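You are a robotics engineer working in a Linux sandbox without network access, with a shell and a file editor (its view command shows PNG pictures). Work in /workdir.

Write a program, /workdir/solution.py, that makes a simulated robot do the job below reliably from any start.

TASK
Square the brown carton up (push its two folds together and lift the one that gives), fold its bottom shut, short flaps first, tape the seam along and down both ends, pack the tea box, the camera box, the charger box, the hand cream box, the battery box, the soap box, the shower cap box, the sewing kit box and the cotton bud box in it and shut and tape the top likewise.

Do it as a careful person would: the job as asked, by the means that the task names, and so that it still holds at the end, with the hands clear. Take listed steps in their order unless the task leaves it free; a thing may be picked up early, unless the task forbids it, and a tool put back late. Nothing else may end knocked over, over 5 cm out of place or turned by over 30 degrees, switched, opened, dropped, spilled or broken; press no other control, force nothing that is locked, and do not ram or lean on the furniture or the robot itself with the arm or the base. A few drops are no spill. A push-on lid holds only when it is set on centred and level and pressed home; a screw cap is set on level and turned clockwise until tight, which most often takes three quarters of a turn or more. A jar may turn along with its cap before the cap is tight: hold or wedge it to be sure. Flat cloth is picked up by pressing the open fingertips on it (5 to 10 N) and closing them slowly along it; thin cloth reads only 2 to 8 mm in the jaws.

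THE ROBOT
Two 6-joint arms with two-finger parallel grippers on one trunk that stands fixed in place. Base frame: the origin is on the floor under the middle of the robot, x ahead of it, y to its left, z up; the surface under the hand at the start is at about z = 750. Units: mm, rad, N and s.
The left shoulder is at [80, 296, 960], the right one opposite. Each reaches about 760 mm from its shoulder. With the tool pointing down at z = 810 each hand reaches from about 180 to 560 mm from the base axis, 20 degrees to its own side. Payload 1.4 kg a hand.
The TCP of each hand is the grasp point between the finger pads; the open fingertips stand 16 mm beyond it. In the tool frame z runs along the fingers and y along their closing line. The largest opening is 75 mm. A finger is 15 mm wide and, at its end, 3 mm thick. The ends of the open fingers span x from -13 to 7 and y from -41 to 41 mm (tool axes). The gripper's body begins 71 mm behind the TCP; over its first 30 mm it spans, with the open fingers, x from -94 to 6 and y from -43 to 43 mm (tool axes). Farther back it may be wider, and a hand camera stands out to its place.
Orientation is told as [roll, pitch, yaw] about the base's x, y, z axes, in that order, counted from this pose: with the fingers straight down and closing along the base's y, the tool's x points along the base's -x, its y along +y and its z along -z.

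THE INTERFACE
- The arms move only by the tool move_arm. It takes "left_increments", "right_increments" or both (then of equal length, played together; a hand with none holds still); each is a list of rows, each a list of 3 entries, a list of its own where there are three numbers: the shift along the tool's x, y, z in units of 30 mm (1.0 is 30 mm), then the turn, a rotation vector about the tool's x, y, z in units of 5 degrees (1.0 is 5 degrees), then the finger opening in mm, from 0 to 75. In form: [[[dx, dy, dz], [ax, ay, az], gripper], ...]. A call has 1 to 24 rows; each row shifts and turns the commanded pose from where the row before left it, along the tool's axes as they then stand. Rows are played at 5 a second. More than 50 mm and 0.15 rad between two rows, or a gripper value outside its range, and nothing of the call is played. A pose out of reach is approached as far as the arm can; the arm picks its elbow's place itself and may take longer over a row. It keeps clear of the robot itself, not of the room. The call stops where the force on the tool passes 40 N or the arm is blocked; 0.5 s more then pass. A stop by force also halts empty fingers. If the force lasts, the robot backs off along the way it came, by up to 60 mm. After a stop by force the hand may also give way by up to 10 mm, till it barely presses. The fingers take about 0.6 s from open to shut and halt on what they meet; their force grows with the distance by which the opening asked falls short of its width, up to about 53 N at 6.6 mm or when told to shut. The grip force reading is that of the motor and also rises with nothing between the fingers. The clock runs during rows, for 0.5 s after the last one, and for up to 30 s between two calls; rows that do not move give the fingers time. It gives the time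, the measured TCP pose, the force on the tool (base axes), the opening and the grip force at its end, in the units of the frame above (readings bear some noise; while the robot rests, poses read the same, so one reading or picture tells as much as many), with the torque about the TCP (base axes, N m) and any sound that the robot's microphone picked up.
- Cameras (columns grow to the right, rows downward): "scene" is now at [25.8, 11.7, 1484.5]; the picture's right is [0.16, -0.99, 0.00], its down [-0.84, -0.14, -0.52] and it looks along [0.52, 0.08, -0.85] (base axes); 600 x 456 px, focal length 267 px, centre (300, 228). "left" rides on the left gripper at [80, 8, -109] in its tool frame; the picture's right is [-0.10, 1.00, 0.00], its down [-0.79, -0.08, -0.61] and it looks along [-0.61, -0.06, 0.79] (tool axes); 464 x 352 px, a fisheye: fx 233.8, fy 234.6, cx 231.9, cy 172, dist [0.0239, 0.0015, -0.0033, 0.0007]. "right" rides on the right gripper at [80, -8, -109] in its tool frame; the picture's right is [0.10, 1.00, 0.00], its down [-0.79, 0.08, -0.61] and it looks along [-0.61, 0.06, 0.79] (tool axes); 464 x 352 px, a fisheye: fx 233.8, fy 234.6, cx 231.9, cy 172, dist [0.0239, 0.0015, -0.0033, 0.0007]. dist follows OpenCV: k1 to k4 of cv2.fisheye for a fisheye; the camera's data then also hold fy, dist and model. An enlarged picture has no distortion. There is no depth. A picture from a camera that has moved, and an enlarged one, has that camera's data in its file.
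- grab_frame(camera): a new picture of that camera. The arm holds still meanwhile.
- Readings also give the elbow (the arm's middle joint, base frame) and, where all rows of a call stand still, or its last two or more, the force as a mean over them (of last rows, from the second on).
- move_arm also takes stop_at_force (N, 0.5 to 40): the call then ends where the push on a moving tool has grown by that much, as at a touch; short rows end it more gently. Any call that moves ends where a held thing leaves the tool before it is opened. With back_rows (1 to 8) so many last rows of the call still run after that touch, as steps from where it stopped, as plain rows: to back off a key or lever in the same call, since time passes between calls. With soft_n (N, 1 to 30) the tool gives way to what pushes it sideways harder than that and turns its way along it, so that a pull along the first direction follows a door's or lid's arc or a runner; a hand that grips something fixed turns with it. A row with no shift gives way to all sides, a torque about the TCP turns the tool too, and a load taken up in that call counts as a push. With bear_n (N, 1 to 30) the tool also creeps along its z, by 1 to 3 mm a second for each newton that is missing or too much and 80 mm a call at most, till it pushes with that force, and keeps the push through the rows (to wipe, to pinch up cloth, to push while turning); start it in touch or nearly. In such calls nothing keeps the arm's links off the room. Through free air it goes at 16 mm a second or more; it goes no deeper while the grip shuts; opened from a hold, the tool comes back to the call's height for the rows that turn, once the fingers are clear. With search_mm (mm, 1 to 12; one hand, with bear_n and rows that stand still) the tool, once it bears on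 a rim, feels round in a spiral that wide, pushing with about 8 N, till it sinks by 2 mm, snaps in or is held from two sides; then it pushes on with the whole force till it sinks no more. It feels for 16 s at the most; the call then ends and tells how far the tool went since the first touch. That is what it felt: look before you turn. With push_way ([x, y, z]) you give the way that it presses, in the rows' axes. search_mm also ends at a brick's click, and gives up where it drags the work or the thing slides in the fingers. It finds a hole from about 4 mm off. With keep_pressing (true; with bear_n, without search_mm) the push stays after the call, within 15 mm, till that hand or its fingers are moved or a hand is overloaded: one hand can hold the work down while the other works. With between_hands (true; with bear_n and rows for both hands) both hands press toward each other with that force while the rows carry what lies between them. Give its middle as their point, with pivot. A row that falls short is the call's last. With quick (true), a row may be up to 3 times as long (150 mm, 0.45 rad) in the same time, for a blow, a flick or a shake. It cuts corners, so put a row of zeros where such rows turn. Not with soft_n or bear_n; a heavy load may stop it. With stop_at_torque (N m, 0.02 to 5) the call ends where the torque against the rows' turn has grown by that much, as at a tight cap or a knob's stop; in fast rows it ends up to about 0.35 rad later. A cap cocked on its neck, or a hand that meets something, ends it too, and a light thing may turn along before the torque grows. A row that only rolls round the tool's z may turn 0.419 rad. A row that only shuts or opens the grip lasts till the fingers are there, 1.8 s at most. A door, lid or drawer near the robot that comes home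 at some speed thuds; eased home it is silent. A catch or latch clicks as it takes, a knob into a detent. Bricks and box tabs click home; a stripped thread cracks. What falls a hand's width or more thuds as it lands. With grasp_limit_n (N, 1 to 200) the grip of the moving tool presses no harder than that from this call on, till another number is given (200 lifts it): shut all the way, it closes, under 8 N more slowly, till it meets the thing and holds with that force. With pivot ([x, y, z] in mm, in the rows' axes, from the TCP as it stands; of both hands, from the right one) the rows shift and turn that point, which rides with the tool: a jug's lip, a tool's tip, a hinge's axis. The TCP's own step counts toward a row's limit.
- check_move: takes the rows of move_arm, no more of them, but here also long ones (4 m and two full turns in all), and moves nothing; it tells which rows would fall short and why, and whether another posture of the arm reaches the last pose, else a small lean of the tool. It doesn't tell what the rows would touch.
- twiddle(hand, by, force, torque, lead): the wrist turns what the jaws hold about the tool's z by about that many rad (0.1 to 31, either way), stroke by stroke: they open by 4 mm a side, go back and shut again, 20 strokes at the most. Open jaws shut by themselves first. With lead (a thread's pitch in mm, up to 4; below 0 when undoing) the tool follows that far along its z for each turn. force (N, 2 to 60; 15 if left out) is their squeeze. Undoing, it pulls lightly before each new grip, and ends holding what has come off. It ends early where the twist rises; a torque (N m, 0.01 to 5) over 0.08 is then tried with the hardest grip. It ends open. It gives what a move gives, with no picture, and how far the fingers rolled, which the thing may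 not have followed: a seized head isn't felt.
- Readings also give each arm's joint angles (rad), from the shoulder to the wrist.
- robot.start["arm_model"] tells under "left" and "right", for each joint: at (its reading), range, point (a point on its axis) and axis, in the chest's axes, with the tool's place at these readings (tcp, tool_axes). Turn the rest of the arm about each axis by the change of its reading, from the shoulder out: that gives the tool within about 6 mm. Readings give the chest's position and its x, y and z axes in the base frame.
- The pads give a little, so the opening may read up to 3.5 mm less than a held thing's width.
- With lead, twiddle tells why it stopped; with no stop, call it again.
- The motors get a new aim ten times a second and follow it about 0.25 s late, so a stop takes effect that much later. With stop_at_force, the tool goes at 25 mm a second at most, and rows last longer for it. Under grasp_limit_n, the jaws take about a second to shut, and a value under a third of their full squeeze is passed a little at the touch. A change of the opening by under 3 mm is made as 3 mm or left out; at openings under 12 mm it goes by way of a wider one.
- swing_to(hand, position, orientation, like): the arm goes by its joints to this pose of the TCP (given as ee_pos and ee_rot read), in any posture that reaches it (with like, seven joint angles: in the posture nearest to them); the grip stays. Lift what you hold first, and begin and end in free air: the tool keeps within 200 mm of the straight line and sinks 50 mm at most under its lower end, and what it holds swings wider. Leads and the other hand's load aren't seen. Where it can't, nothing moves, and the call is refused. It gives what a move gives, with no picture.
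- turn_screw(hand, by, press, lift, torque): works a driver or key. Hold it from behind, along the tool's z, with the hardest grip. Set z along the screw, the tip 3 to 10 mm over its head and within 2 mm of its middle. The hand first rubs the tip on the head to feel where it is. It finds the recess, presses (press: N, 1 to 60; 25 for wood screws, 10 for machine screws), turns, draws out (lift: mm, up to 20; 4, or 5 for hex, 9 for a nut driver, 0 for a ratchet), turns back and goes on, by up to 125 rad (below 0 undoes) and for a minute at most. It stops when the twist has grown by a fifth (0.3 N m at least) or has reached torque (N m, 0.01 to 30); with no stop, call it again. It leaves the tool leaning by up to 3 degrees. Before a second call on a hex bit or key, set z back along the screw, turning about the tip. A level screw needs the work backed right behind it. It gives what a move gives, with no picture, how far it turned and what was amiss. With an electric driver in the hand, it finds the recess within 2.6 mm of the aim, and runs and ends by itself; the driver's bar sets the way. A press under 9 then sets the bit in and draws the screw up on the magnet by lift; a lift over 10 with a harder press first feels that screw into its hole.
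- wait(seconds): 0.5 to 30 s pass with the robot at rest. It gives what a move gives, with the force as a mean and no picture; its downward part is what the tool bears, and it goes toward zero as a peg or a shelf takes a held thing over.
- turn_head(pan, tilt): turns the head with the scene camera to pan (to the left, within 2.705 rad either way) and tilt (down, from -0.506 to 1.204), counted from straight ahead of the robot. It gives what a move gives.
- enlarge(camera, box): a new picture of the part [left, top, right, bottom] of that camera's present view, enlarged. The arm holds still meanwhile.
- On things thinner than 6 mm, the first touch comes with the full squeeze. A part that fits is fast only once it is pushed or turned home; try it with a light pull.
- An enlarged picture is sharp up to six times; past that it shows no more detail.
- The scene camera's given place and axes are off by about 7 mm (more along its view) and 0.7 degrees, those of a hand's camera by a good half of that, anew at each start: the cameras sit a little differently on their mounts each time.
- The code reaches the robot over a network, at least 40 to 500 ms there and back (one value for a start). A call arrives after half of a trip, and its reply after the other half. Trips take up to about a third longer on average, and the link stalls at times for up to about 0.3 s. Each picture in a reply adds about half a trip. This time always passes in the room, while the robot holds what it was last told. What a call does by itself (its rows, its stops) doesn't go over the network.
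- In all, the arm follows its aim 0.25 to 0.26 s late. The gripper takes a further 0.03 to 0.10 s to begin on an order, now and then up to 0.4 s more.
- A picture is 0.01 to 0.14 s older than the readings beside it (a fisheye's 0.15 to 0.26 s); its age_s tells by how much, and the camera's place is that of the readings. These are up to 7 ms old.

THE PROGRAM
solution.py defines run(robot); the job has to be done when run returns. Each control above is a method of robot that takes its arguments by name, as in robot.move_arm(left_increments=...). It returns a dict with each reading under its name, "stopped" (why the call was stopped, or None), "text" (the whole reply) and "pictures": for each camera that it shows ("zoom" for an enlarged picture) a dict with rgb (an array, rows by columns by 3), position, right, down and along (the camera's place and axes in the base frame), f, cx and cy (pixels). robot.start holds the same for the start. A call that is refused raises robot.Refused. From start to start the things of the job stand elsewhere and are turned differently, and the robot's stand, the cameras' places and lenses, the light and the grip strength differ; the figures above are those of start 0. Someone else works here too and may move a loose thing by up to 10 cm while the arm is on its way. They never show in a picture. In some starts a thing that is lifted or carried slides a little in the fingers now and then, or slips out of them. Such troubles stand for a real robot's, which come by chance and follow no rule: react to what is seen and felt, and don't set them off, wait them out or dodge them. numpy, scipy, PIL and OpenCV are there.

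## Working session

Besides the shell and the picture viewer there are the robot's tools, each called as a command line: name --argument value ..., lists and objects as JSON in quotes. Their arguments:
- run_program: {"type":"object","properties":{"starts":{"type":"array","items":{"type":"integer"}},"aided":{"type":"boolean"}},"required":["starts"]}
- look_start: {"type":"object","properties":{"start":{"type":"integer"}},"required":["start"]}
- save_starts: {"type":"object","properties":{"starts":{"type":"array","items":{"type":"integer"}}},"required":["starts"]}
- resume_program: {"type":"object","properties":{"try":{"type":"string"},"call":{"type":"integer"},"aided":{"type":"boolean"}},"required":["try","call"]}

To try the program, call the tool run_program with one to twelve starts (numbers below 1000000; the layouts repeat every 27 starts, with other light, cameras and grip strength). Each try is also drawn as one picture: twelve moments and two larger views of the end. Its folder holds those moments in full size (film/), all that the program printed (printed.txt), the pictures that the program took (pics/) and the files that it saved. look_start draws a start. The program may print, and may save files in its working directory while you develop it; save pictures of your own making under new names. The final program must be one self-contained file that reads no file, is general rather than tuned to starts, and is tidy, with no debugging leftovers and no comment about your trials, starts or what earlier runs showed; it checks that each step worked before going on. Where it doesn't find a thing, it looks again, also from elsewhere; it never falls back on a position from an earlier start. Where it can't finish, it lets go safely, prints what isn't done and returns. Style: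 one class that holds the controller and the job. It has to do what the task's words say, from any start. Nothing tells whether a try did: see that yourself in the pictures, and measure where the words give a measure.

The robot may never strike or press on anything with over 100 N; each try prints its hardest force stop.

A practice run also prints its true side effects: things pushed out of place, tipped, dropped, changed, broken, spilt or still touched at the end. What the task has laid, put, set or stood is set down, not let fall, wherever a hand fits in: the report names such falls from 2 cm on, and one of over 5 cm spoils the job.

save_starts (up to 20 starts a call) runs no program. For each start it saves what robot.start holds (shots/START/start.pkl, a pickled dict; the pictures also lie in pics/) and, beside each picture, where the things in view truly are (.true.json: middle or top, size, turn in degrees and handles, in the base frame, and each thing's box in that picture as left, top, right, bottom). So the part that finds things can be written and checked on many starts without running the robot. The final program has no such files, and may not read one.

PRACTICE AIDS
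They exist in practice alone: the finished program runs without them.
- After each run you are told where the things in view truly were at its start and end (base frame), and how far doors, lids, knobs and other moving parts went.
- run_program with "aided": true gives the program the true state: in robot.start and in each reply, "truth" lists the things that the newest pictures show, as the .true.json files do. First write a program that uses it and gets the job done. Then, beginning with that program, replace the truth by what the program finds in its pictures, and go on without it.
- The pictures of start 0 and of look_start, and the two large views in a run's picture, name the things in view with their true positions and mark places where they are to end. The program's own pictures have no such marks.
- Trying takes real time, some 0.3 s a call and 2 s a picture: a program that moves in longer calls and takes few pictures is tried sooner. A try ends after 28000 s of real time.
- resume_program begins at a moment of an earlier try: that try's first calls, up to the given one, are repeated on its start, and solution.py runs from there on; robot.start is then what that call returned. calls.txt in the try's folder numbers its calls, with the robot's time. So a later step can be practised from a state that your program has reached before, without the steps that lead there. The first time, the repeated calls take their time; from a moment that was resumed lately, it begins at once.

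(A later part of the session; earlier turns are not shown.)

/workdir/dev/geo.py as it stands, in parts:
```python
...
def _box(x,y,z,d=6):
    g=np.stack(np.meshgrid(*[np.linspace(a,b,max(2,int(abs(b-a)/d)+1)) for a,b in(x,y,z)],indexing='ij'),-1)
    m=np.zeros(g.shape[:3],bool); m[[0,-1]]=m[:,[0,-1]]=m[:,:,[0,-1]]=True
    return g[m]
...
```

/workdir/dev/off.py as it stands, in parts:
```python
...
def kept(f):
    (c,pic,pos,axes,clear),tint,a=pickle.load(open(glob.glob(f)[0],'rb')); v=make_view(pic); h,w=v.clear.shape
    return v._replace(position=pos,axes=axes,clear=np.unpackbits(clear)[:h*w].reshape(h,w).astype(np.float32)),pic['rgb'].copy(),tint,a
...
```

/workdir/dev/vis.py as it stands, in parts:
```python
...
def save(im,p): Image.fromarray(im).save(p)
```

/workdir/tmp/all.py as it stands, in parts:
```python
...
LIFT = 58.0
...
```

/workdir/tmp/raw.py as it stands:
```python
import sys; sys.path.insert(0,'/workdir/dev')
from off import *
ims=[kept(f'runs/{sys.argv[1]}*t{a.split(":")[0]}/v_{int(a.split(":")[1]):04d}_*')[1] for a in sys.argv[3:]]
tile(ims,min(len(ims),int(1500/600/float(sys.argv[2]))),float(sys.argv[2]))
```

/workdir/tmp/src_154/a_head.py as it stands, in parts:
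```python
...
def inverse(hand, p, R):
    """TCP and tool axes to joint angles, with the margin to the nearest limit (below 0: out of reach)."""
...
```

```bash
cd /workdir && sed -n 1,216p src/a_head.py; cat dev/e1.py; cat dev/off.py
```

```text
"""Square up a flat carton, tape its bottom, pack nine boxes in it and tape its top."""
import re
from collections import Counter, namedtuple
from contextlib import suppress
from itertools import product

import cv2
import numpy as np
from scipy.optimize import least_squares
from scipy.spatial.transform import Rotation

LEFT, RIGHT = HANDS = ('left', 'right')
SIDE = {LEFT: 1, RIGHT: -1}
X, Y, Z = np.eye(3)
ZERO = np.zeros(3)
DOWN = np.diag([-1.0, 1, -1])

# The arms: link lengths, joint ranges, joint stiffness (N mm per rad), frictional lag and play (rad).
UPPER, FORE, CRANK = 264.0, np.hypot(245, 60), np.arctan2(60, 245)
LOW = np.array([-2.58, -1.536, 0.035, -1.536, 0.035, -2.059])
HIGH = np.array([3.02, 2.059, 3.054, 1.536, 3.107, 2.059])
STIFFNESS = np.array([80, 80, 80, 10, 10, 10]) * 1000.0
LAG = np.radians([0.25, 0.66, 0.6, 0.55, 0.45, 0.43])
PLAY = np.radians([0.21, 0.09, 0.02, 0.09, 0.22, 0.11])
TIP = np.array([0, 0, 17.0])
WRIST = np.array([44, 0, 166.3])
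ROLLER = np.array([187.0, 33, 0])
FINGERTIPS = np.array([[4.2, -39.6, 17], [4.2, 39.6, 17]])
TABLE = 750.0
FLOOR = 757.0
RIM = {False: 182.6, True: 98.6}  # The height of the short flaps' hinges, by whether the carton stands on its bottom.
GUN_GRIP = 780.0
LIFT = 58.0
RANGE = 0.987  # A box's edges are found a little inside it, and so it seems too far.

# The boxes in packing order: length, width and height as they lie.
BOXES = {'tea': (66, 62, 46), 'camera': (66, 50, 45), 'charger': (64, 48, 34), 'hand cream': (68, 36, 36),
         'battery': (60, 45, 28), 'soap': (62, 44, 24), 'shower cap': (56, 42, 24), 'sewing kit': (60, 40, 20),
         'cotton bud': (68, 40, 22)}

# Where each box goes, along and across the carton; those with the same place are stacked.
SLOTS = {'tea': (-49, 34), 'camera': (37, 38), 'charger': (37, -41), 'hand cream': (-48, -44), 'battery': (-49, 34),
         'soap': (-48, -44), 'shower cap': (37, 38), 'sewing kit': (37, -41), 'cotton bud': (37, -41)}

# Tints against the table's: the logarithms of red over green, blue over green, and green.
TINTS = {'tea': (0.07, -1.1, 0.25), 'camera': (-0.03, 0.08, -0.95), 'charger': (-0.02, 0.07, 0.41),
         'hand cream': (0.25, 0.06, 0.07), 'battery': (-0.44, 0.59, -0.44), 'soap': (0.03, -0.07, 0.33),
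         'shower cap': (-0.33, -0.14, 0.02), 'sewing kit': (0.82, -0.11, -0.77), 'cotton bud': (0.13, 0.36, -0.26)}
PALE = 'charger', 'soap'

# What stands fixed: its middle, from the middle of the table's front edge (ahead, left, up), and its half sizes.
FIXTURES = {'leaflet': (535, 0, 0, 50, 240, 300), 'wall': (100, 660, 0, 700, 50, 600), 'lever': (-97, 588, 255, 75, 38, 40)}

Block = namedtuple('Block', 'centre yaw half')
View = namedtuple('View', 'position axes focal middle dist soft sharp clear')
Fit = namedtuple('Fit', 'explained quality stance x')
Grasp = namedtuple('Grasp', 'cost hand name p R opening width nearest')

# Where the carton stands for closing its bottom, for being turned over, for packing and for closing its top.
BOTTOM_PLACE, TURNING_PLACE = (np.array([462, -115, TABLE]), 11), (np.array([448, -74, TABLE]), -4)
PACKING_PLACE, TOP_PLACE = (np.array([410, -22, TABLE]), 2), (np.array([515, -142, TABLE]), 7)
OPEN_CARTON = Block(PACKING_PLACE[0] + 25 * Y, PACKING_PLACE[1], np.array([94, 153, 195]))

# Folds of the left, right, front and back flaps, inward from upright.
OPEN, SPLAYED, SPRUNG, SHUT = (0, 0, 0, 0), (-36, -36, 0, 0), (86, 86, 45, 45), (90, 90, 90, 90)


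def vec(*parts):
    return np.array(parts, float)


def unit(v):
    return v / np.linalg.norm(v, axis=-1, keepdims=True)


def norm(v):
    return np.linalg.norm(v, axis=-1)


def sin(degrees):
    return np.sin(np.radians(degrees))


def cos(degrees):
    return np.cos(np.radians(degrees))


def heading(degrees):
    return np.stack([cos(degrees), sin(degrees), 0.0 * degrees], -1)


def bearing(v):
    return np.degrees(np.arctan2(v[1], v[0]))


def wrap(degrees, period=360):
    return (degrees + period / 2) % period - period / 2


def turn(axis, degrees):
    cross = np.cross(np.eye(3), axis)
    return np.eye(3) + np.multiply.outer(sin(degrees), cross) + np.multiply.outer(1 - cos(degrees), cross @ cross)


def rotvec(R):
    return Rotation.from_matrix(R).as_rotvec()


def spin(degrees):
    return Rotation.from_rotvec(degrees, degrees=True).as_matrix()


def tool_axes(fingers, camera):
    """Tool axes from the way the fingers point and the side that the hand camera is on."""
    z = unit(fingers)
    x = unit(camera - z * (z * camera).sum(-1, keepdims=True))
    return np.stack([x, np.cross(z, x), z], -1)


def arm_base(hand):
    return vec(60.2, 300 * SIDE[hand], 960.1)


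def forward(hand, q):
    """Joint angles to TCP and tool axes."""
    q = np.moveaxis(np.asarray(q, float), -1, 0)
    side = SIDE[hand]
    swing, fore, pitch = -side * q[0], q[1] + q[2] - CRANK, q[1] + q[2] + q[3] - np.pi / 2
    out = 20 + UPPER * np.sin(q[1]) + FORE * np.sin(fore) + 74 * np.cos(pitch)
    up = UPPER * np.cos(q[1]) + FORE * np.cos(fore) - 74 * np.sin(pitch)
    wrist = turn(Z, np.degrees(swing)) @ turn(Y, np.degrees(pitch)) @ turn(Z, side * (np.degrees(q[4]) - 90))
    R = wrist @ np.c_[-Z, Y, X] @ turn(Z, -side * np.degrees(q[5]))
    centre = arm_base(hand) + np.stack([out * np.cos(swing), out * np.sin(swing), up], -1)
    return centre + R @ WRIST, R


def inverse(hand, p, R):
    """TCP and tool axes to joint angles, with the margin to the nearest limit (below 0: out of reach)."""
    side = SIDE[hand]
    w = p - R @ WRIST - arm_base(hand)
    swing = np.arctan2(w[..., 1], w[..., 0])
    c, s = np.cos(swing), np.sin(swing)
    (xr, xt, xz), (zr, zt, zz) = [(a[..., 0] * c + a[..., 1] * s, a[..., 1] * c - a[..., 0] * s, a[..., 2])
                                  for a in (R[..., 0], R[..., 2])]
    yaw, pitch = np.arcsin(np.clip(zt, -1, 1)), np.arctan2(-zz, zr)
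    roll = np.arctan2(xt * np.cos(yaw) - (xr * np.cos(pitch) - xz * np.sin(pitch)) * np.sin(yaw),
                      -xr * np.sin(pitch) - xz * np.cos(pitch))
    out = np.hypot(w[..., 0], w[..., 1]) - 20 - 74 * np.cos(pitch)
    up = w[..., 2] + 74 * np.sin(pitch)
    span = np.hypot(out, up)
    bend = np.arccos(np.clip((span ** 2 - UPPER ** 2 - FORE ** 2) / (2 * UPPER * FORE), -1, 1))
    shoulder = np.arctan2(out, up) - np.arctan2(FORE * np.sin(bend), UPPER + FORE * np.cos(bend))
    wrist = (pitch - shoulder - bend - CRANK + 1.5 * np.pi) % (2 * np.pi) - np.pi
    q = np.stack([-side * swing, shoulder, bend + CRANK, wrist, np.pi / 2 + side * yaw, -side * roll], -1)
    return q, np.minimum(np.minimum(q - LOW, HIGH - q).min(-1), (UPPER + FORE - span) / 100)


def give(hand, q, force, point):
    """How far the soft joints must be sent beyond q for the tool to exert a force at a point of it."""
    p, R = forward(hand, q[:, None] + np.r_[np.zeros((1, 6)), np.eye(6)] * 1e-4)
    at = p + R @ point
    return ((at[:, 1:] - at[:, :1]) * force[..., None, :]).sum(-1) / 1e-4 / STIFFNESS


_STEPS = np.arange(-72, 73, 6.0)
LEANS = np.stack(np.meshgrid(_STEPS, _STEPS, _STEPS), -1).reshape(-1, 3)
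LEANS = LEANS[norm(LEANS) < 75]
LEAN_AXES = spin(LEANS)


def within_reach(hand, points, R, cost=(1, 1, 1), margin=0.06):
    """R, turned as little as lets the fingertips reach all the points (cost weighs the tool's axes)."""
    points = np.reshape(points, (-1, 1, 3))
    if inverse(hand, points[:, 0] - R @ TIP, np.broadcast_to(R, (len(points), 3, 3)))[1].min() >= margin:
        return R
    options = R @ LEAN_AXES
    room = inverse(hand, points - options @ TIP, options[None])[1].min(0)
    return options[np.argmin(norm(LEANS * cost) + 2000 * np.maximum(margin - room, 0))]


def grid(*axes):
    """Every combination of the values, one row each."""
    return np.stack(np.meshgrid(*axes, indexing='ij'), -1).reshape(-1, len(axes)).astype(float)


def hand_parts(opening):
    """Points on the outside of a hand in its tool frame: the two fingers, the body with the wrist, the camera."""
    depth, share = grid((0, 12, 24, 38, 52, 68), (0, 0.5, 1)).T
    finger = np.c_[6 - (11 + 1.35 * depth) * share, opening / 2 + 3 + depth * (0.33 - 0.18 * share), 17 - depth]
    body = np.r_[grid((-97, -45, 6), (-43, 0, 43), (-60,)), grid((-125, -68, -12, 45), (-45, 45), (-150, -215))]
    return finger, finger * (1, -1, 1), body, grid((72, 104), (-22, 22), (-134, -102))


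def gap(block, points):
    """How far points are from an upright cuboid (below 0: inside it)."""
    beyond = np.abs((points - block.centre) @ turn(Z, block.yaw)) - block.half
    return norm(np.maximum(beyond, 0)) + np.minimum(beyond.max(-1), 0)


def corners(block, *shares):
    """Points of an upright cuboid, given as shares of its half sizes."""
    return block.centre + (grid(*shares) * block.half) @ turn(Z, -block.yaw)


def way(p=None, R=None, grip=None, force=ZERO):
    """A waypoint of the TCP; None keeps what was. force is what the tool is to exert there."""
    return p, R, grip, force


def tip_way(p, R, grip=None, force=ZERO):
    return p - R @ TIP, R, grip, force


def loose_way(hand, p, R, grip=None):
    """A waypoint in free air: the tool may lean about its fingertips to get there."""
    return tip_way(p + R @ TIP, within_reach(hand, p + R @ TIP, R), grip)
def ends(s):
    for h in HANDS:
        p=s.at(-250*SIDE[h],-20,70); R=tool_axes(s.u*SIDE[h]*.2-Z,-s.u*SIDE[h])
        s.swing(**{h:loose_way(h,p,R,75)}); s.pic(h); s.park(h)
def _wrap(name,tag):
    f=getattr(Packer,name)
    def g(s,*a):
        if name=='open_carton': Dev.moved=1
        t=tag(s) if callable(tag) else tag+'2'*(s.upright and name not in('pack','splay')); s.quiet=t in QUIET; s.tr=(t in TRACE)+2*(t+'!' in TRACE)
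        r=f(s,*a); s.tr=0; s.ck(t)
        if t==STOP: raise SystemError('stop')
        return r
    setattr(Dev,name,g)
for _n,_t in dict(take_stock='stock',set_gun_aside='gun',clear_work_area='cleared',open_carton='lying',erect=lambda s:'moved' if s.stacks else 'upright' if s.taped else 'stand',crease_short_flaps='creased',fold_short_flaps='short',fold_long_flaps='long',tape='taped',splay='splayed',pack='packed').items(): _wrap(_n,_t)
REST=dict(stand='crease_short_flaps fold_short_flaps fold_long_flaps tape',creased='fold_short_flaps fold_long_flaps tape',short='fold_long_flaps tape',long='tape',taped='',upright='splay',splayed='')
DONE=dict(stock=1,gun=2,cleared=3,lying=4,stand=5,creased=5,short=5,long=5,taped=5,upright=6,splayed=6,packed=7,moved=8,creased2=8,short2=8,long2=8,taped2=8)
def run(robot):
    s=Dev(robot,'auto' if robot.start['t']>0 else None); st=getattr(s,'stage',None); k=[0]
    def attempt(step):
        k[0]+=1
        if k[0]<DONE.get(st,0): return True
        if k[0]==DONE.get(st,0):
            todo=[lambda:[getattr(s,n)() for n in REST.get(st.rstrip('2').replace('moved','stand'),'').split()]]
            return Packer.attempt(s,lambda:(todo.pop() if todo else step)())
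        return Packer.attempt(s,step)
    Dev.attempt=lambda _,step:attempt(step)
    s.work()
    if s.taped and s.stacks and 'DRY' not in globals(): ends(s)
QUIET=('short','long','taped','short2','long2','taped2'); TRACE=(); STOP=None
import sys,os,json,glob,pickle,time,types,numpy as np
sys.path.insert(0,'/workdir/dev'); os.chdir('/workdir'); os.system('cat src/*.py > tmp/all.py')
sys.modules['exp']=types.ModuleType('exp'); exec(compile(open('tmp/all.py').read(),'tmp/all.py','exec'),sys.modules['exp'].__dict__)
from exp import *
np.set_printoptions(precision=1,suppress=True,linewidth=200)
def kept(f):
    (c,pic,pos,axes,clear),tint,a=pickle.load(open(glob.glob(f)[0],'rb')); v=make_view(pic); h,w=v.clear.shape
    return v._replace(position=pos,axes=axes,clear=np.unpackbits(clear)[:h*w].reshape(h,w).astype(np.float32)),pic['rgb'].copy(),tint,a
def poly(im,v,l,col): cv2.polylines(im,[(np.clip(project(v,l),-2000,2000)*16).astype(np.int32)],False,col,1,cv2.LINE_AA,4)
def drawbox(im,v,b,col=(0,255,0)):
    for e in EDGES:
        e=e.copy(); k=np.flatnonzero(e[3].round(3)==0)[0]; e[:,k]/=.8; poly(im,v,b.centre+(e*b.half)@turn(Z,-b.yaw),col)
def drawc(im,v,x,st,col=(0,255,0)):
    P=carton_panels(x[None],st)[0]; L=SEGMENTS@P.reshape(48,3)
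    for l in L[unhidden(v.position,L,P).all(1)]: poly(im,v,l,col)
def tile(ims,c=3,S=1):
    ims=[cv2.resize(i,(int(600*S),int(456*S))) for i in ims]; ims+=[ims[0]*0]*(-len(ims)%c); cv2.imwrite('tmp/a.png',np.vstack([np.hstack(ims[i:i+c]) for i in range(0,len(ims),c)])[...,::-1])
def showv(fs,c=3,S=.8):
    ims=[]
    for f in fs:
        v,im,tt,a=kept(f); k=glob.glob(f)[0]; im[v.clear<1]=im[v.clear<1]*.7+[40,0,0]
        if k.endswith('box.pkl'):
            drawbox(im,v,a[2])
            if a[3]: drawbox(im,v,Block(vec(*a[3]['centre']),a[3]['yaw'],a[1].half),(255,0,255))
        elif k.endswith('carton.pkl'): drawc(im,v,a[2],a[0])
        elif k.endswith('gun.pkl'):
            for l in a[0]: poly(im,v,l,(0,255,0))
        cv2.putText(im,k.split('/')[-2][4:]+k.split('/')[-1][1:6],(3,15),0,.5,(255,255,0)); ims.append(im)
    tile(ims,c,S)
if __name__=='__main__': showv([f'runs/{sys.argv[1]}*{a.split(":")[0]}/v_{int(a.split(":")[1]):04d}_*' for a in sys.argv[2:]])
```

```bash
cd /workdir && cat > tmp/q.py <<'E'
import sys; sys.path.insert(0,'dev')
from off import *
for n in (406,428,450,472):
    v,im,tt,a=kept(f'runs/154_start1041/v_{n:04d}_box.pkl'); g=a[0]
    vant=g.p+LIFT*Z-45*g.R[:,2]*(1,1,0)
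    print(n,g.p,g.R[:,2],g.R[:,0],[np.degrees(inverse(g.hand,p,g.R)[0]) for p in (vant,g.p+52*Z,g.p)])
E
python3 tmp/q.py; python3 tmp/raw.py 154 .6 1041:406 1041:419 1041:428 1041:472
```

```text
406 [295.1 490.6 774.9] [-0.  0. -1.] [-0.9  0.3  0. ] [array([-31.9,  21.4, 114.3,  44.9,  90.8, -52. ]), array([-32. ,  22. , 115. ,  43.6,  90.8, -52.1]), array([-32. ,  29.3, 118.7,  32.6,  90.8, -52.1])]
428 [295.1 490.7 774.9] [-0.  0. -1.] [-0.9  0.3  0. ] [array([-31.9,  21.4, 114.3,  44.9,  90.8, -51.9]), array([-32. ,  22. , 115. ,  43.6,  90.8, -52. ]), array([-32. ,  29.3, 118.7,  32.6,  90.8, -52. ])]
450 [295.2 490.6 774.9] [-0.  0. -1.] [-0.9  0.3  0. ] [array([-31.9,  21.4, 114.3,  44.9,  90.8, -52. ]), array([-32. ,  22. , 115. ,  43.6,  90.8, -52.1]), array([-32. ,  29.3, 118.7,  32.6,  90.8, -52.1])]
472 [295.1 490.7 774.9] [-0.  0. -1.] [-0.9  0.3  0. ] [array([-31.9,  21.4, 114.3,  44.9,  90.8, -52. ]), array([-32. ,  22. , 115. ,  43.6,  90.8, -52.1]), array([-32. ,  29.3, 118.7,  32.6,  90.8, -52.1])]
```

View /workdir/tmp/a.png

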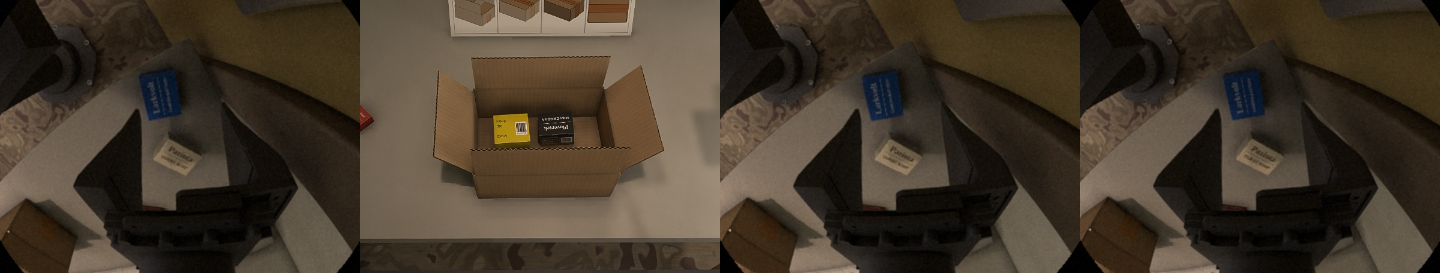

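```bash
cd /workdir && cat > solution.py <<'E'
from PIL import Image
def run(robot):
    r=robot.start
    print({k:v for k,v in r.items() if k.startswith('left')})
    robot.turn_head(pan=1.1,tilt=0.85)
    p=robot.grab_frame(camera='scene')['pictures']['scene']; Image.fromarray(p['rgb']).save('/workdir/tmp/b1.png')
    p=robot.enlarge(camera='scene',box=[170,130,430,328])['pictures']['zoom']; Image.fromarray(p['rgb']).save('/workdir/tmp/b2.png')
    for i in range(3):
        r=robot.move_arm(left_increments=[[[0,0,0.1],[0,0,0],67]])
        print(r['stopped'],r['left_ee_pos'],r['left_wrist_force'])
E
```

```text
(no output)
```

resume_program --try "154_start1041" --call 407

```text
start 1041: the program ran to its end; ended at 730 s after 6 calls; force stops 1, the hardest at 40 N; side effects: none; picture: runs/155_start1041/film.png
truly, at the start (base frame, mm): brown carton middle [420.0, -10.0, 752.0], turned -90.0 degrees; tea box middle [327.0, 301.0, 773.0], turned -72.0 degrees; brown carton inside top [375.0, -10.0, 838.0], turned -90.0 degrees; camera box middle [403.0, 324.0, 772.0], turned -98.0 degrees; charger box middle [562.0, 194.0, 767.0], turned 129.0 degrees; hand cream box middle [585.0, 312.0, 768.0], turned -150.0 degrees; battery box middle [656.0, 132.0, 764.0], turned 98.0 degrees; soap box middle [320.0, 180.0, 762.0], turned -93.0 degrees; shower cap box middle [397.0, 166.0, 762.0], turned 23.0 degrees; sewing kit box middle [488.0, 339.0, 760.0], turned -134.0 degrees; cotton bud box middle [652.0, -198.0, 761.0], turned -147.0 degrees; brown carton front bottom flap middle [326.0, -10.0, 752.0], turned to 0.0 degrees (shut 90.0, open 0.0); brown carton left bottom flap middle [330.0, 25.0, 759.0], turned to 0.0 degrees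 (shut 90.0, open 0.0); brown carton back bottom flap middle [326.0, -180.0, 762.0], turned to 0.0 degrees (shut 90.0, open 0.0); brown carton left wall middle [420.0, 25.0, 759.0], turned to 2.0 degrees (shut 90.0, open 0.0); brown carton back wall middle [420.0, -180.0, 762.0], turned to 178.0 degrees (shut 90.0, open 0.0)
truly, at the end (base frame, mm): brown carton middle [489.0, -30.0, 804.0], turned -89.0 degrees; tea box middle [432.0, 22.0, 781.0], turned 94.0 degrees; brown carton inside top [402.0, -31.0, 759.0], turned -89.0 degrees; camera box middle [444.0, -65.0, 780.0], turned 91.0 degrees; charger box middle [370.0, -69.0, 774.0], turned 92.0 degrees; hand cream box middle [362.0, 9.0, 776.0], turned 92.0 degrees; battery box middle [284.0, 495.0, 764.0], turned 160.0 degrees; soap box middle [382.0, 466.0, 762.0], turned 26.0 degrees; shower cap box middle [543.0, 475.0, 762.0], turned 19.0 degrees; sewing kit box middle [488.0, 339.0, 760.0], turned -134.0 degrees; cotton bud box middle [573.0, 401.0, 761.0], turned -170.0 degrees; brown carton right top flap middle [404.0, -181.0, 885.0], turned to -36.0 degrees (shut 90.0, open 0.0); brown carton right wall middle [403.0, -156.0, 803.0], turned to 87.7 degrees (shut 90.0, open 0.0); brown carton back top flap middle [315.0, -38.0, 896.0], turned to 1.2 degrees (shut 90.0, open 0.0); blue tape gun middle [463.0, -552.0, 779.0], turned 30.0 degrees; brown carton right bottom flap middle [402.0, -113.0, 756.0], turned to 89.8 degrees (shut 90.0, open 0.0)
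truly, parts that move: brown carton front bottom flap turns from 90 (shut) to 0 (open) degrees: 0 at the start, -1.5 to 89.6 on the way, 89.5 at the end; brown carton left bottom flap turns from 90 (shut) to 0 (open) degrees: 0 at the start, -2.3 to 101.4 on the way, 89.8 at the end; brown carton back bottom flap turns from 90 (shut) to 0 (open) degrees: 0 at the start, 0 to 90.3 on the way, 90.1 at the end; brown carton left wall turns from 90 (shut) to 0 (open) degrees: 2 at the start, 2 to 94.8 on the way, 87.7 at the end; brown carton back wall turns from 90 (shut) to 0 (open) degrees: 178 at the start, 55.2 to 178 on the way, 92.3 at the end; brown carton back top flap turns from 90 (shut) to 0 (open) degrees: 0 at the start, 0 to 1.3 on the way, 1.2 at the end; brown carton left top flap turns from 90 (shut) to 0 (open) degrees: 0 at the start, -38.9 to 3.4 on the way, -37.6 at the end; brown carton front top flap turns from 90 (shut) to 0 (open) degrees: 0 at the start, -0.8 to 0.4 on the way, -0.7 at the end
{'left_ee_pos': [279.6, 511.6, 864.6], 'left_ee_rot': [0.134, 0.251, -0.417], 'left_wrist_force': [14.7, -8.2, 24.7], 'left_wrist_torque': [1.51, 3.84, 0.48], 'left_opening': 66.8, 'left_gripper_force': 0.0, 'left_joint angles': [-0.501, 0.344, 0.0, 1.969, 0.873, 1.852, -0.93], 'left_elbow': [155.9, 352.0, 1207.8], "left joints allow a turn about the tool's z of": [1.047, -3.142]}
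None [278.8, 510.8, 861.5] [14.2, -10.8, 25.9]
None [276.9, 511.5, 860.1] [15.0, -10.2, 25.9]
None [275.8, 513.2, 859.2] [15.7, -11.4, 26.7]
```

```bash
cd /workdir && python3 -c "
import cv2,numpy as np
a,b=cv2.imread('tmp/b1.png'),cv2.imread('tmp/b2.png'); cv2.imwrite('tmp/a.png',np.hstack([a,cv2.resize(b,(600,456))]))"
```

```text
(no output)
```

View /workdir/tmp/a.png

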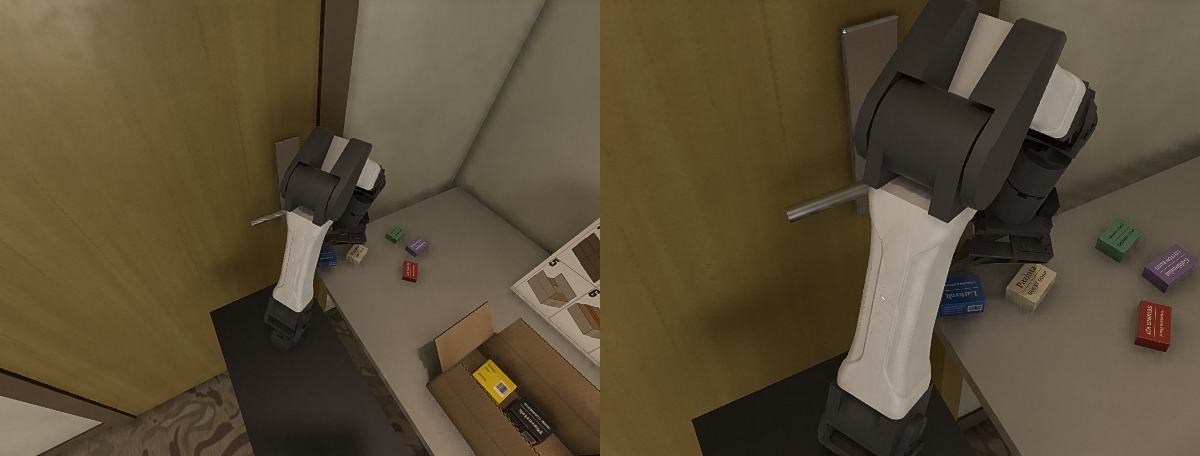

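```bash
cd /workdir && dev/mk.sh tmp/all.py dev/d.py dev/e1.py && cat src/f_pack.py src/g_run.py; grep -n "lever\|wall'" dry.py src/*.py | cut -c1-170
```

```text
    # ---------------------------------------------------------------- packing

    @staticmethod
    def packing_hold(name):
        """The hand's pitch and its offset on the box that keep it clear of the carton's ends."""
        return (80, -9) if SLOTS[name][0] > 0 else (91, 11)

    def packing_options(self, name, *flatter):
        """The side across which a box is taken for packing, and the ways to do so."""
        half, (pitch, offset) = self.boxes[name].half, self.packing_hold(name)
        return half[:2].argmin(), grid((0, 180), (0,), pitch - vec(*flatter), (offset,), (min(20 if SLOTS[name][1] > 0 else 17, 2 * half[2] - 4),))

    def packing_grasp(self, name):
        across, options = self.packing_options(name, 0, 4, 8)
        return self.best_of(LEFT, name, across, options, 1.5 * (options[0, 2] - options[:, 2]))

    def way_in(self, grasp, outward=(0, 0)):
        """The path of a grasped box between the long flaps down to its slot, where it leans away from the wall."""
        box, (a, b) = self.boxes[grasp.name], SLOTS[grasp.name]
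        level = turn(Z, self.yaw - 90 - bearing(grasp.R[:, 2] - grasp.R[:, 0]))
        tilt = self.packing_hold(grasp.name)[0] - np.degrees(np.arctan2(-grasp.R[2, 2], -grasp.R[2, 0]))
        lean = turn(self.u, 14 if b > 0 else -11) @ turn(self.v, tilt)
        edge = np.sign(b) * grasp.width / 2 * self.v
        floor = FLOOR + self.stacks[a, b] + box.half.max() * abs(sin(tilt)) - self.origin[2]
        R = lean @ level @ grasp.R
        slot = self.at(*(a, b) + np.sign((a, b)) * outward, floor)
        tip = slot - edge + lean @ (level @ (grasp.p - box.centre) + box.half[2] * Z + edge) + R @ TIP
        a, b = (tip - self.origin) @ np.c_[self.u, self.v]
        points = self.at(-170, 0, 140), self.at(0.7 * a - 42, 0.3 * b, 95 - a / 4), self.at(a - 4, 0.7 * b, 30), tip + 22 * Z - 0.08 * b * self.v
        return [tip_way(point, within_reach(LEFT, point, R, (2, 1, 3), 0.03)) for point in points] + [tip_way(tip, R)]

    def way_to_pack(self, name):
        """The cheaper of packing a box as it lies and of first setting it elsewhere.

        Gives the cost, the grasp, the places to choose from if any, and where it is taken for packing."""
        direct = self.packing_grasp(name)
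        plan = direct.cost + 2 * max(direct.cost - 18, 0) + 10 * self.tried[name], direct, None, direct.p
        if plan[0] < 20:
            return plan
        grasp, (spots, dislike) = self.best_grasp(LEFT, name), self.free_spots(name)
        places = spots, dislike + np.maximum(norm((spots - arm_base(LEFT))[:, :2]) - 530, 0), 400
        cost, centre, _ = self.best_place(grasp, *places)
        cost += 20 + grasp.cost + 10 * self.tried[LEFT, name, grasp.width]
        return plan if plan[0] < cost else (cost, grasp, places, centre)

    def next_packing(self, name):
        """The grasp for the next move toward packing a box, with the places for it unless it goes into the carton."""
        best = self.way_to_pack(name)[:3]
        for other, box in self.boxes.items():
            grasp = self.best_grasp(LEFT, other)
            effort = 22 + grasp.cost + 15 * self.tried[LEFT, other, grasp.width]
            if other != name and effort < best[0]:
                self.boxes[other] = box._replace(centre=ZERO)
                cost, _, _, needed = self.way_to_pack(name)
                self.boxes[other] = box
                if effort + cost < best[0]:
                    spots, dislike = self.free_spots(other)
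                    places = spots, dislike + sum(0.6 * np.maximum(125 - norm(spots - p), 0) for p in (needed, self.boxes[name].centre))
                    best = min(best, (effort + cost + self.best_place(grasp, *places)[0], grasp, places), key=lambda plan: plan[0])
        if best[0] > 500:
            raise RuntimeError(f'cannot get at the {name} box')
        return best[1:]

    def see_open(self):
        self.see_standing(self.folds, 3)
        self.fixtures['carton'] = OPEN_CARTON._replace(centre=self.at(-25, 0, TABLE - self.origin[2]), yaw=self.yaw)

    def put_in(self, grasp):
        """Sets a lifted box in its slot, or a little beside it if it does not go down there."""
        self.see_open()
        (p, R), path = self.want[LEFT][:2], self.way_in(grasp)
        self.swing(30, left=[loose_way(LEFT, np.r_[(p + 0.2 * (path[0][0] - p))[:2], 995], R), path[0]])
        if self.lost(grasp):
            return
        self.move(20, left=path[1])
        for outward in (0, 0), (9, -6), (10, 7), (16, 0), (0, -14):
            path = self.way_in(grasp, outward)
            self.move(20, left=path[2])
            self.settle(LEFT, tolerance=4)
            self.move(12, left=path[3])
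            if norm(self.miss(LEFT)) < 10:
                self.retrim(LEFT)
            self.move(8, left=path[4])
            self.brief()
            if -self.miss(LEFT)[2] < 11:
                break
        else:
            raise RuntimeError(f'the {grasp.name} box does not go down in the carton')
        self.forget(LEFT)
        self.stacks[SLOTS[grasp.name]] += 2 * self.boxes.pop(grasp.name).half[2]
        self.move(left=way(grip=grasp.width + 8))
        self.move(15, left=path[3:1:-1])
        self.move(left=path[1::-1])
        self.swing(left=loose_way(LEFT, vec(390, 270, 985), R))
        self.report_packed()

    def pack(self):
        self.limit_grip(LEFT, 12)
        self.find_again()
        self.see_open()
        for name in list(self.boxes):
            self.tried.clear()
            for _ in range(10):
                grasp, places = self.next_packing(name)
                if places:
                    self.shift_box(grasp, *places)
                elif grasp := self.aim(grasp):
                    self.tried[name] += 1
                    if grasp := self.pick(grasp):
                        self.put_in(grasp)
                if name not in self.boxes:
                    break
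            else:
                raise RuntimeError(f'cannot pack the {name} box')
        self.limit_grip(LEFT, 200)
        self.park()
        self.see_open()

    # ---------------------------------------------------------------- the whole job

    def let_go(self, hand):
        """Sets down what a hand holds, opens it and takes it clear."""
        self.move(**{hand: way(*self.pose(hand))})
        if hand in self.taken and self.opening(hand) > 10:
            height = self.taken[hand][0][2]
            try:
                self.put_back(hand)
            except RuntimeError:
                self.release(hand, np.r_[self.pose(hand)[0][:2], height])
        else:
            self.forget(hand)
            self.move(**{hand: [way(grip=max(40, self.want[hand][2])), self.withdrawn(hand, 45)]})
        self.rise(hand)

    def attempt(self, step):
        """Tries a step up to four times, with the hands taken clear after each failure. Whether it worked."""
        troubles = RuntimeError, ValueError, self.robot.Refused
        for again in range(4):
            try:
                if again and self.squared:
                    self.see_anew()
                step()
                return True
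            except troubles as trouble:
                self.report_trouble()
                print('Trouble:', trouble)
            for hand in RIGHT, LEFT:
                with suppress(*troubles):
                    self.let_go(hand)
        return False

    def work(self):
        steps = {'finding the things': self.take_stock,
                 'laying the tape gun ready': self.set_gun_aside,
                 'clearing the work area': self.clear_work_area,
                 'squaring the carton': self.open_carton,
                 'shutting and taping the bottom': lambda: self.close(*BOTTOM_PLACE),
                 'turning the carton over': self.turn_over,
                 'packing the boxes': self.pack,
                 'shutting and taping the top': lambda: self.close(*TOP_PLACE)}
        undone = list(steps)
        while undone and self.attempt(steps[undone[0]]):
            undone.pop(0)
        if self.gun_home and not self.attempt(lambda: self.shift_gun(*self.gun_home)):
            undone.append('putting the tape gun back')
        print('Not done: ' + ', '.join(undone) + '.' if undone else 'The carton is packed and taped.')


def run(robot):
    Packer(robot).work()
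dry.py:62:                    worst=min(worst,(round(d),n,'lrfb'[i//3]+('wall','flap','end')[i%3]))
src/a_head.py:52:FIXTURES = {'leaflet': (535, 0, 0, 50, 240, 300), 'wall': (100, 660, 0, 700, 50, 600), 'lever': (-97, 588, 255, 75, 38, 40)}
src/c_look.py:127:        """Finds the table, and with it the leaflet on it and the wall and the door's lever beside it."""
src/d_job.py:20:            if 'wall' in self.fixtures:
src/d_job.py:21:                p[1] -= max(115 - gap(self.fixtures['wall'], p), 0)
src/e_boxes.py:16:        room = np.minimum(gap(self.fixtures['wall'], points).min(1),
src/e_boxes.py:17:                          gap(self.fixtures['lever'], np.linspace(arm_base(hand), p - R @ WRIST, 12)).min(0) - 45)
src/e_boxes.py:108:                      & (gap(self.fixtures['wall'], spots) > 75)]
```

```bash
cd /workdir && sed -n 1,330p src/d_job.py
```

```text
    # ---------------------------------------------------------------- the carton's frame

    def set_frame(self, origin, yaw):
        """u runs to the right along the carton, v away from the robot."""
        self.origin, self.yaw, self.u, self.v = origin, yaw, heading(yaw - 90), heading(yaw)

    def at(self, a, b, z):
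        return self.origin + a * self.u + b * self.v + z * Z

    def both(self, make, *stages):
        """Paths for the two hands from make(hand, *stage)."""
        return {hand: [make(hand, *stage) for stage in stages] for hand in HANDS}

    def park(self, *hands, aside=0):
        """Takes hands up and aside, out of the head camera's view of the work."""
        paths = {}
        for hand in hands or HANDS:
            p = vec(315 - aside / 2, (340 + aside) * SIDE[hand], self.headroom)
            if 'wall' in self.fixtures:
                p[1] -= max(115 - gap(self.fixtures['wall'], p), 0)
            paths[hand] = tip_way(p, tool_axes(heading(SIDE[hand] * 10) * 0.3 - Z, -X))
        self.swing(**paths)

    def rise(self, *hands, height=None):
        """Takes hands straight up, above the carton or to a given height, and parks them."""
        paths = {}
        for hand in hands or HANDS:
            p, R = self.want[hand][:2]
            paths[hand] = loose_way(hand, p + max((height or self.headroom) - (p + R @ TIP)[2], 0) * Z, R)
        self.swing(**paths)
        self.park(*hands)

    def release(self, hand, p):
        """Lowers what a hand holds until the TCP is at p, lets go of it and takes the hand up."""
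        self.move(10, **{hand: way(p + 4 * Z)})
        self.forget(hand)
        self.move(10, **{hand: [way(p), way(), way(grip=min(75, self.opening(hand) + 38)), way(p + 50 * Z)]})
        self.move(**{hand: loose_way(hand, p + 130 * Z, self.want[hand][1])})

    def forget(self, hand):
        self.load[hand], self.contact[hand] = (0.0, ZERO), TIP
        self.taken.pop(hand, None)

    def put_back(self, hand):
        """Returns what a hand holds to where it was taken."""
        (p, R), (q, Q) = self.taken[hand], self.want[hand][:2]
        lift = max(985 - (q + Q @ self.contact[hand])[2], 0) * Z
        self.swing(**{hand: [loose_way(hand, q + lift, Q), loose_way(hand, p + 200 * Z, R)]})
        self.move(**{hand: way(p + 50 * Z, R)})
        self.release(hand, p)

    # ---------------------------------------------------------------- the tape gun

    def gun_side(self):
        """Whether the right hand reaches the lying gun with its camera on the nose's side (1) or the other (-1)."""
        grip, yaw = self.gun
        return -1 if abs(wrap(yaw - bearing(grip - arm_base(RIGHT)))) < 100 else 1

    def see_gun(self, side=0):
        """Finds the lying gun with the right hand's camera, at last from above it."""
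        for attempt in range(6):
            if self.gun:
                grip, nose = self.gun[0], heading(self.gun[1])
                camera = nose * (side if side and not attempt else self.gun_side())
                self.swing(right=loose_way(RIGHT, grip + 150 * Z + 22 * (nose + camera), tool_axes(-Z, camera), 75))
            else:
                self.park(RIGHT, aside=50 * attempt)
            grip, yaw, match = find_gun(self.look(RIGHT))
            self.report_gun(grip, yaw, match)
            expected, self.gun = self.gun, (grip, yaw) if match > 0.3 else None
            if expected and self.gun and self.gun_is_at(*expected, 30):
                return
        raise RuntimeError('cannot find the tape gun')

    def gun_is_at(self, grip, yaw, tolerance):
        return norm(self.gun[0] - grip) < tolerance and abs(wrap(self.gun[1] - yaw)) < tolerance / 2.3

    def grasp_gun(self, side, *places):
        """Grasps the lying gun's handle, the hand leaning no more than it must to reach these places. Whether it holds."""
        def axes(yaw, lean, tilt):
            return turn(Z, yaw) @ turn(X, tilt) @ tool_axes(X * sin(lean) - Z * cos(lean), side * X)

        def margin(slant):
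            return min(0.05, *[inverse(RIGHT, p + 50 * Z, axes(yaw, *slant))[1] for p, yaw in (self.gun, *places)])

        slants = sorted(product(range(-24, 41, 4), range(-40, 41, 5)), key=lambda slant: np.abs(slant) @ (1, 6))
        grip, R = self.gun[0], axes(self.gun[1], *(max(slants, key=margin) if places else slants[0]))
        self.limit_grip(RIGHT, 200)
        self.swing(right=loose_way(RIGHT, grip + 110 * Z, R, 60))
        self.move(right=way(grip + 50 * Z, R))
        self.settle(RIGHT)
        self.move(15, right=[way(grip), way(grip=0)])
        if 18 < self.opening(RIGHT) < 25 + 30 * abs(R[2, 1]):
            self.load[RIGHT], self.taken[RIGHT] = (5.0, side * vec(54, -15, 0)), (grip, R)
            return True
        self.move(right=[way(grip=75), way(grip + 50 * Z)])
        return False

    def holds_gun(self):
        return abs(self.opening(RIGHT) - 21.5) < 3.5

    def shift_gun(self, to_grip, to_yaw):
        """Lifts the lying gun a little and lays it down elsewhere."""
        for _ in range(5):
            self.see_gun()
            if self.gun_is_at(to_grip, to_yaw, 20):
                return self.park(RIGHT)
            self.gun_home = self.gun_home or self.gun
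            if self.grasp_gun(self.gun_side(), (to_grip, to_yaw)):
                to_R = turn(Z, to_yaw - self.gun[1]) @ self.want[RIGHT][1]
                self.move(15, right=[way(self.gun[0] + 22 * Z), way(to_grip + 22 * Z, to_R)])
                self.release(RIGHT, to_grip)
                self.gun = to_grip, to_yaw
        raise RuntimeError('the tape gun does not stay in the hand')

    def gun_place(self):
        """Where the gun lies out of the carton's way, turned so that it can be taken the other way round for taping."""
        azimuth = np.degrees(np.arcsin((self.lane - 215) / 450))
        return np.r_[(arm_base(RIGHT) + 450 * heading(azimuth))[:2], GUN_GRIP], azimuth + 70

    def set_gun_aside(self):
        self.shift_gun(*self.gun_place())

    # ---------------------------------------------------------------- squaring

    def drag(self, spots, origin, yaw):
        """Slides the carton to another place under two fingertips, the left and the right one's at spots."""
        paths = {}
        for hand, (a, b, z) in zip(HANDS, spots):
            track = [self.origin + share * (origin - self.origin) + z * Z
                     + turn(Z, self.yaw + share * (yaw - self.yaw)) @ vec(b, -a, 0) for share in (0, 0.33, 0.67, 1)]
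            p, q = track[0], track[-1]
            R = within_reach(hand, [p + 60 * Z, q + 60 * Z], tool_axes(-Z, arm_base(hand) - p), (3, 1, 2), 0.12)
            pull = 3 * unit(q - p) - 6 * Z
            paths[hand] = [tip_way(p + 60 * Z, R, 0), tip_way(p + 10 * Z, R), tip_way(p, R, 0, -6 * Z),
                           *[tip_way(point, R, 0, pull) for point in track], tip_way(q, R, 0, -4 * Z),
                           tip_way(q, R), tip_way(q + 15 * Z, R, 14), tip_way(q + 60 * Z, R)]
        self.swing(**{hand: path[0] for hand, path in paths.items()})
        self.move(**{hand: path[1] for hand, path in paths.items()})
        self.move(12, pressing=True, **{hand: path[2:] for hand, path in paths.items()})

    def place_flat(self):
        """Slides the flat carton, in short strokes, to where both hands reach its folds."""
        for _ in range(7):
            self.see_flat(self.flat.centre, 30)
            shift = vec(500, self.lane, TABLE) - self.origin
            if norm(shift) < 18 and abs(self.yaw) < 4:
                return
            share = 1 / max(1, norm(shift) / 110, abs(self.yaw) / 16)
            place, yaw = self.origin + share * shift, (1 - share) * self.yaw
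            self.drag([(-70, -20, 8), (220, -20, 8)], place, yaw)
            self.flat = self.flat._replace(centre=place + 85 * heading(yaw - 90), yaw=yaw)
            self.park()
        raise RuntimeError('the flat carton does not slide')

    def open_carton(self):
        for hand in HANDS:
            self.limit_grip(hand, 200)
        for grips in ((3, 10), (5, 9), (0, 10), (3, 12)):
            self.place_flat()
            lifted = self.square_up(*grips)
            self.park()
            if lifted:
                self.see_carton((*self.at(50, 0, 0)[:2], self.yaw, 50), (20, 30, 5, 30, *OPEN), (True, False, OPEN))
            if self.shear > 50:
                del self.fixtures['flat']
                self.squared = True
                return
        raise RuntimeError('the carton does not open')

    def at_fold(self, hand, a, z, force, lean, grip):
        """The edge of the upper fingertip at a fold of the flat carton; the opening sets its height over the lower one."""
        inward = self.u * SIDE[hand]
        R = tool_axes(inward * sin(lean) - Z * cos(lean) + 0.35 * self.v, -self.v)
        edge = TIP - Y * SIDE[hand] * (3 + grip / 2)
        return way(self.at(a, -10, z + (6 + grip) * sin(lean)) - R @ edge, R, grip, force)

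    def square_up(self, left_grip, right_grip):
        """Pushes the folds together, lifts the right one and takes it well past upright. Whether it gave."""
        u = self.u

        def left(a, z, force=ZERO, more=0):
            return self.at_fold(LEFT, a, z, force, 40 + more, left_grip)

        def right(a, z, force=ZERO, more=0):
            return self.at_fold(RIGHT, a, z, force, 37 + more, right_grip)

        def arc(angle, push):
            return right(120 + 170 * cos(angle), 170 * sin(angle) - 6, -push * (u * cos(angle) + Z * sin(angle)),
                         -angle / 10)

        def lift(*stages):
            self.move(10, pressing=True, right=[arc(*stage) for stage in stages],
                      left=[left(-120, 0, max(push * cos(angle) - 4, 0) * u - 8 * Z, angle / 10) for angle, push in stages])

        def span():
            return norm(np.subtract(*[p + R @ TIP for p, R in map(self.pose, HANDS)]))

        self.swing(left=left(-140, 90), right=right(310, 90))
        self.move(left=left(-138, 25), right=right(308, 25))
        self.settle(*HANDS)
        self.move(8, pressing=True, left=left(-132, 0, -8 * Z), right=right(304, 0, -6 * Z))
        self.feel(RIGHT, Z)
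        self.move(8, pressing=True, right=[right(304, 0, -2 * Z), right(278, 0, -5 * u - 2 * Z)])
        self.origin = self.origin - 12 * u
        self.move(10, pressing=True, left=left(-120, 0, 11 * u - 8 * Z), right=right(290, 0, -14 * u - 2 * Z))
        flat = span()
        for more in 0, 3, 6:
            lift((14, 16 + more), (28, 19 + more))
            self.call('wait', seconds=1)
            lift((45, 14 + more))
            self.report_lift(flat - span())
            if span() < flat - 10:
                break
        else:
            lift((14, 10), (4, 3))
            self.move(10, pressing=True, left=[left(-125, 5), left(-140, 70)], right=[right(305, 10), right(315, 70)])
            return False
        lift((60, 9), (80, 6), (98, 6))
        self.move(left=[left(-140, 70, more=10), left(-280, 170)])
        self.move(10, right=[arc(115, 7), arc(135, 7), arc(120, 3), arc(105, 3), arc(90, 3), right(210, 215, more=-9)])
        return True

    # ---------------------------------------------------------------- turning the carton

    def on_short_flap(self, hand, edge, yaw, tilt, pitch, grip=None, back=0, lift=0, shear=90):
        """A pinch on the near short flap of the carton tilted up about its far edge on the table."""
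        ahead, u = heading(yaw), heading(yaw - 90)
        along, across = ahead * cos(tilt) - Z * sin(tilt), ahead * sin(tilt) + Z * cos(tilt)
        flap = u * cos(shear) + across * sin(shear)
        fingers, (height, depth) = along * cos(pitch) - flap * sin(pitch), (110, 14) if pitch > 0 else (92, 30)
        p = edge + (3 + lift) * Z - SIDE[hand] * 121 * u + height * flap - (self.length - depth) * along - back * fingers
        return way(p, tool_axes(fingers, -flap), grip)

    def check_pinch(self, *hands):
        for hand in hands:
            if not 0.8 < self.opening(hand) < 5.5:
                raise RuntimeError(f'the {hand} hand does not hold its flap')

    def stand_up(self, to_centre, to_yaw):
        """Takes the lying carton by its near short flaps and stands it on its far end."""
        self.length = 189 if self.upright else 270
        start, yaw, shear = self.at(0, self.length - 135, 0), self.yaw, self.shear
        end = to_centre - 86 * heading(to_yaw)
        half, pinch = vec(485, (start[1] + end[1]) / 2, TABLE), self.on_short_flap
        self.swing(left=pinch(LEFT, start + 120 * Z, yaw, 0, 40, 75, 45, 0, shear))
        self.move(left=pinch(LEFT, start, yaw, 0, 18, 75, np.clip(self.at(-121, -135, 0)[0] - 318, 24, 46), 22, shear))
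        self.settle(LEFT, tolerance=4)
        self.move(left=[pinch(LEFT, start, yaw, 0, 10, 75, 0, 0, shear), way(grip=0)])
        self.note_('pinched')
        self.check_pinch(LEFT)
        self.move(15, left=[pinch(LEFT, start, yaw, 10, 10, 0, 0, 0, 85), pinch(LEFT, (start + half) / 2, yaw, 30, 10),
                            pinch(LEFT, half, 0, 50, 10)])
        self.note_('50')
        self.check_pinch(LEFT)
        self.swing(right=pinch(RIGHT, half, 0, 50, -35, 75, 100))
        self.move(right=[pinch(RIGHT, half, 0, 50, -35), way(grip=0)])
        self.check_pinch(RIGHT)
        self.move(left=[way(grip=24), pinch(LEFT, half, 0, 50, -35), way(grip=0)])
        self.note_('regrasped')
        self.check_pinch(*HANDS)
        stages = (half, 0, 53, 16), (0.6 * half + 0.4 * end, 0.33, 66, 22), (end + 15 * Y, 0.5, 84, 24), (end, 1, 93, 22), (end, 1, 90, -2)
        self.move(15, **self.both(pinch, *[(edge, share * to_yaw, tilt, -35, 0, 0, lift) for edge, share, tilt, lift in stages]))
        self.relax()
        self.set_frame(to_centre + (self.length - 87.5) * Z, to_yaw)

    def carry(self, centre, yaw):
        """Lifts the standing carton by its pinched short flaps and sets it down at another place."""
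        Q, to = turn(Z, yaw - self.yaw), np.r_[centre[:2], self.origin[2]]
        paths = {}
        for hand, (p, R, _, _) in self.want.items():
            q = to + Q @ (p - self.origin)
            paths[hand] = [way(p + 12 * Z), way(q + 12 * Z, Q @ R), way(q)]
        self.move(12, **paths)
        self.set_frame(to, yaw)

    def erect(self, centre, yaw):
        """Gets the squared carton to stand at a place, its short flaps upright between the fingers of both hands."""
        self.headroom = 1025 if self.upright else 1065
        if self.lying:
            self.stand_up(*((centre, yaw) if self.upright else (centre - (12, 12, 0), yaw - 3)))
        else:
            self.pinch_short_flaps()
            self.carry(centre, yaw)
        for attempt in range(4):
            self.check_pinch(*HANDS)
            self.see_standing(OPEN, 5, 20)
            if norm((self.origin - centre)[:2]) < 14 + 5 * attempt and abs(self.yaw - yaw) < 2.5 + attempt:
                return
            self.carry(centre, yaw)
        raise RuntimeError('the carton does not come to its place')

    def bent(self, hand, end, *folds):
        """The path that folds the upright short flap at one end, pinched by a hand, inward by these angles."""
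        p, R = self.want[hand][:2]
        hinge = np.r_[p[:2], self.origin[2]]
        turns = [turn(heading(self.yaw - 90 + self.shear), fold * SIDE[end]) for fold in folds]
        return [way(hinge + Q @ (p - hinge), Q @ R) for Q in turns]

    def on_end_flap(self, end, fold, grip=None, back=0):
        """A pinch from above on the standing carton's short flap at one end."""
        along = heading(self.yaw - 90 + self.shear)
        Q = turn(along, fold * SIDE[end])
        R = Q @ tool_axes(along * sin(35) - Z * cos(35), -along)
        return way(self.at(-121 * SIDE[end], 6, 0) + Q @ ((65 + back) * Z) - back / 2 * along, R, grip)

    def splay(self):
        """Bends the short flaps, both still pinched, outward and out of the packing hand's way."""
        self.move(15, **{hand: self.bent(hand, hand, -25, -50, -80, -40) for hand in HANDS})
        self.note_('splayed')
        self.move(**{hand: [way(grip=34), self.withdrawn(hand, 70)] for hand in HANDS})
        self.rise()
        self.see_standing(SPLAYED, (8, 8, 3, 3))

    def pinch_short_flaps(self):
        """Pinches both short flaps and takes them upright; a splayed left one is bent back so that it stays so."""
        folds, pinch = dict(zip(HANDS, self.folds)), self.on_end_flap
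        self.swing(**{hand: [loose_way(hand, *pinch(hand, folds[hand] * 0.4, 55, 95)[:3]), pinch(hand, folds[hand], 55, 60)]
                      for hand in HANDS})
        self.settle(*HANDS)
        self.move(**{hand: [pinch(hand, folds[hand]), way(grip=0)] for hand in HANDS})
        self.check_pinch(*HANDS)
        self.move(15, left=[pinch(LEFT, share * folds[LEFT]) for share in (0.5, 0, -0.67, 0)],
                  right=[pinch(RIGHT, share * folds[RIGHT]) for share in (1, 1, 0.5, 0)])

    # ---------------------------------------------------------------- folding

    def crease(self, end):
        self.move(15, right=self.bent(RIGHT, end, 15, 30, 52, 25))
```

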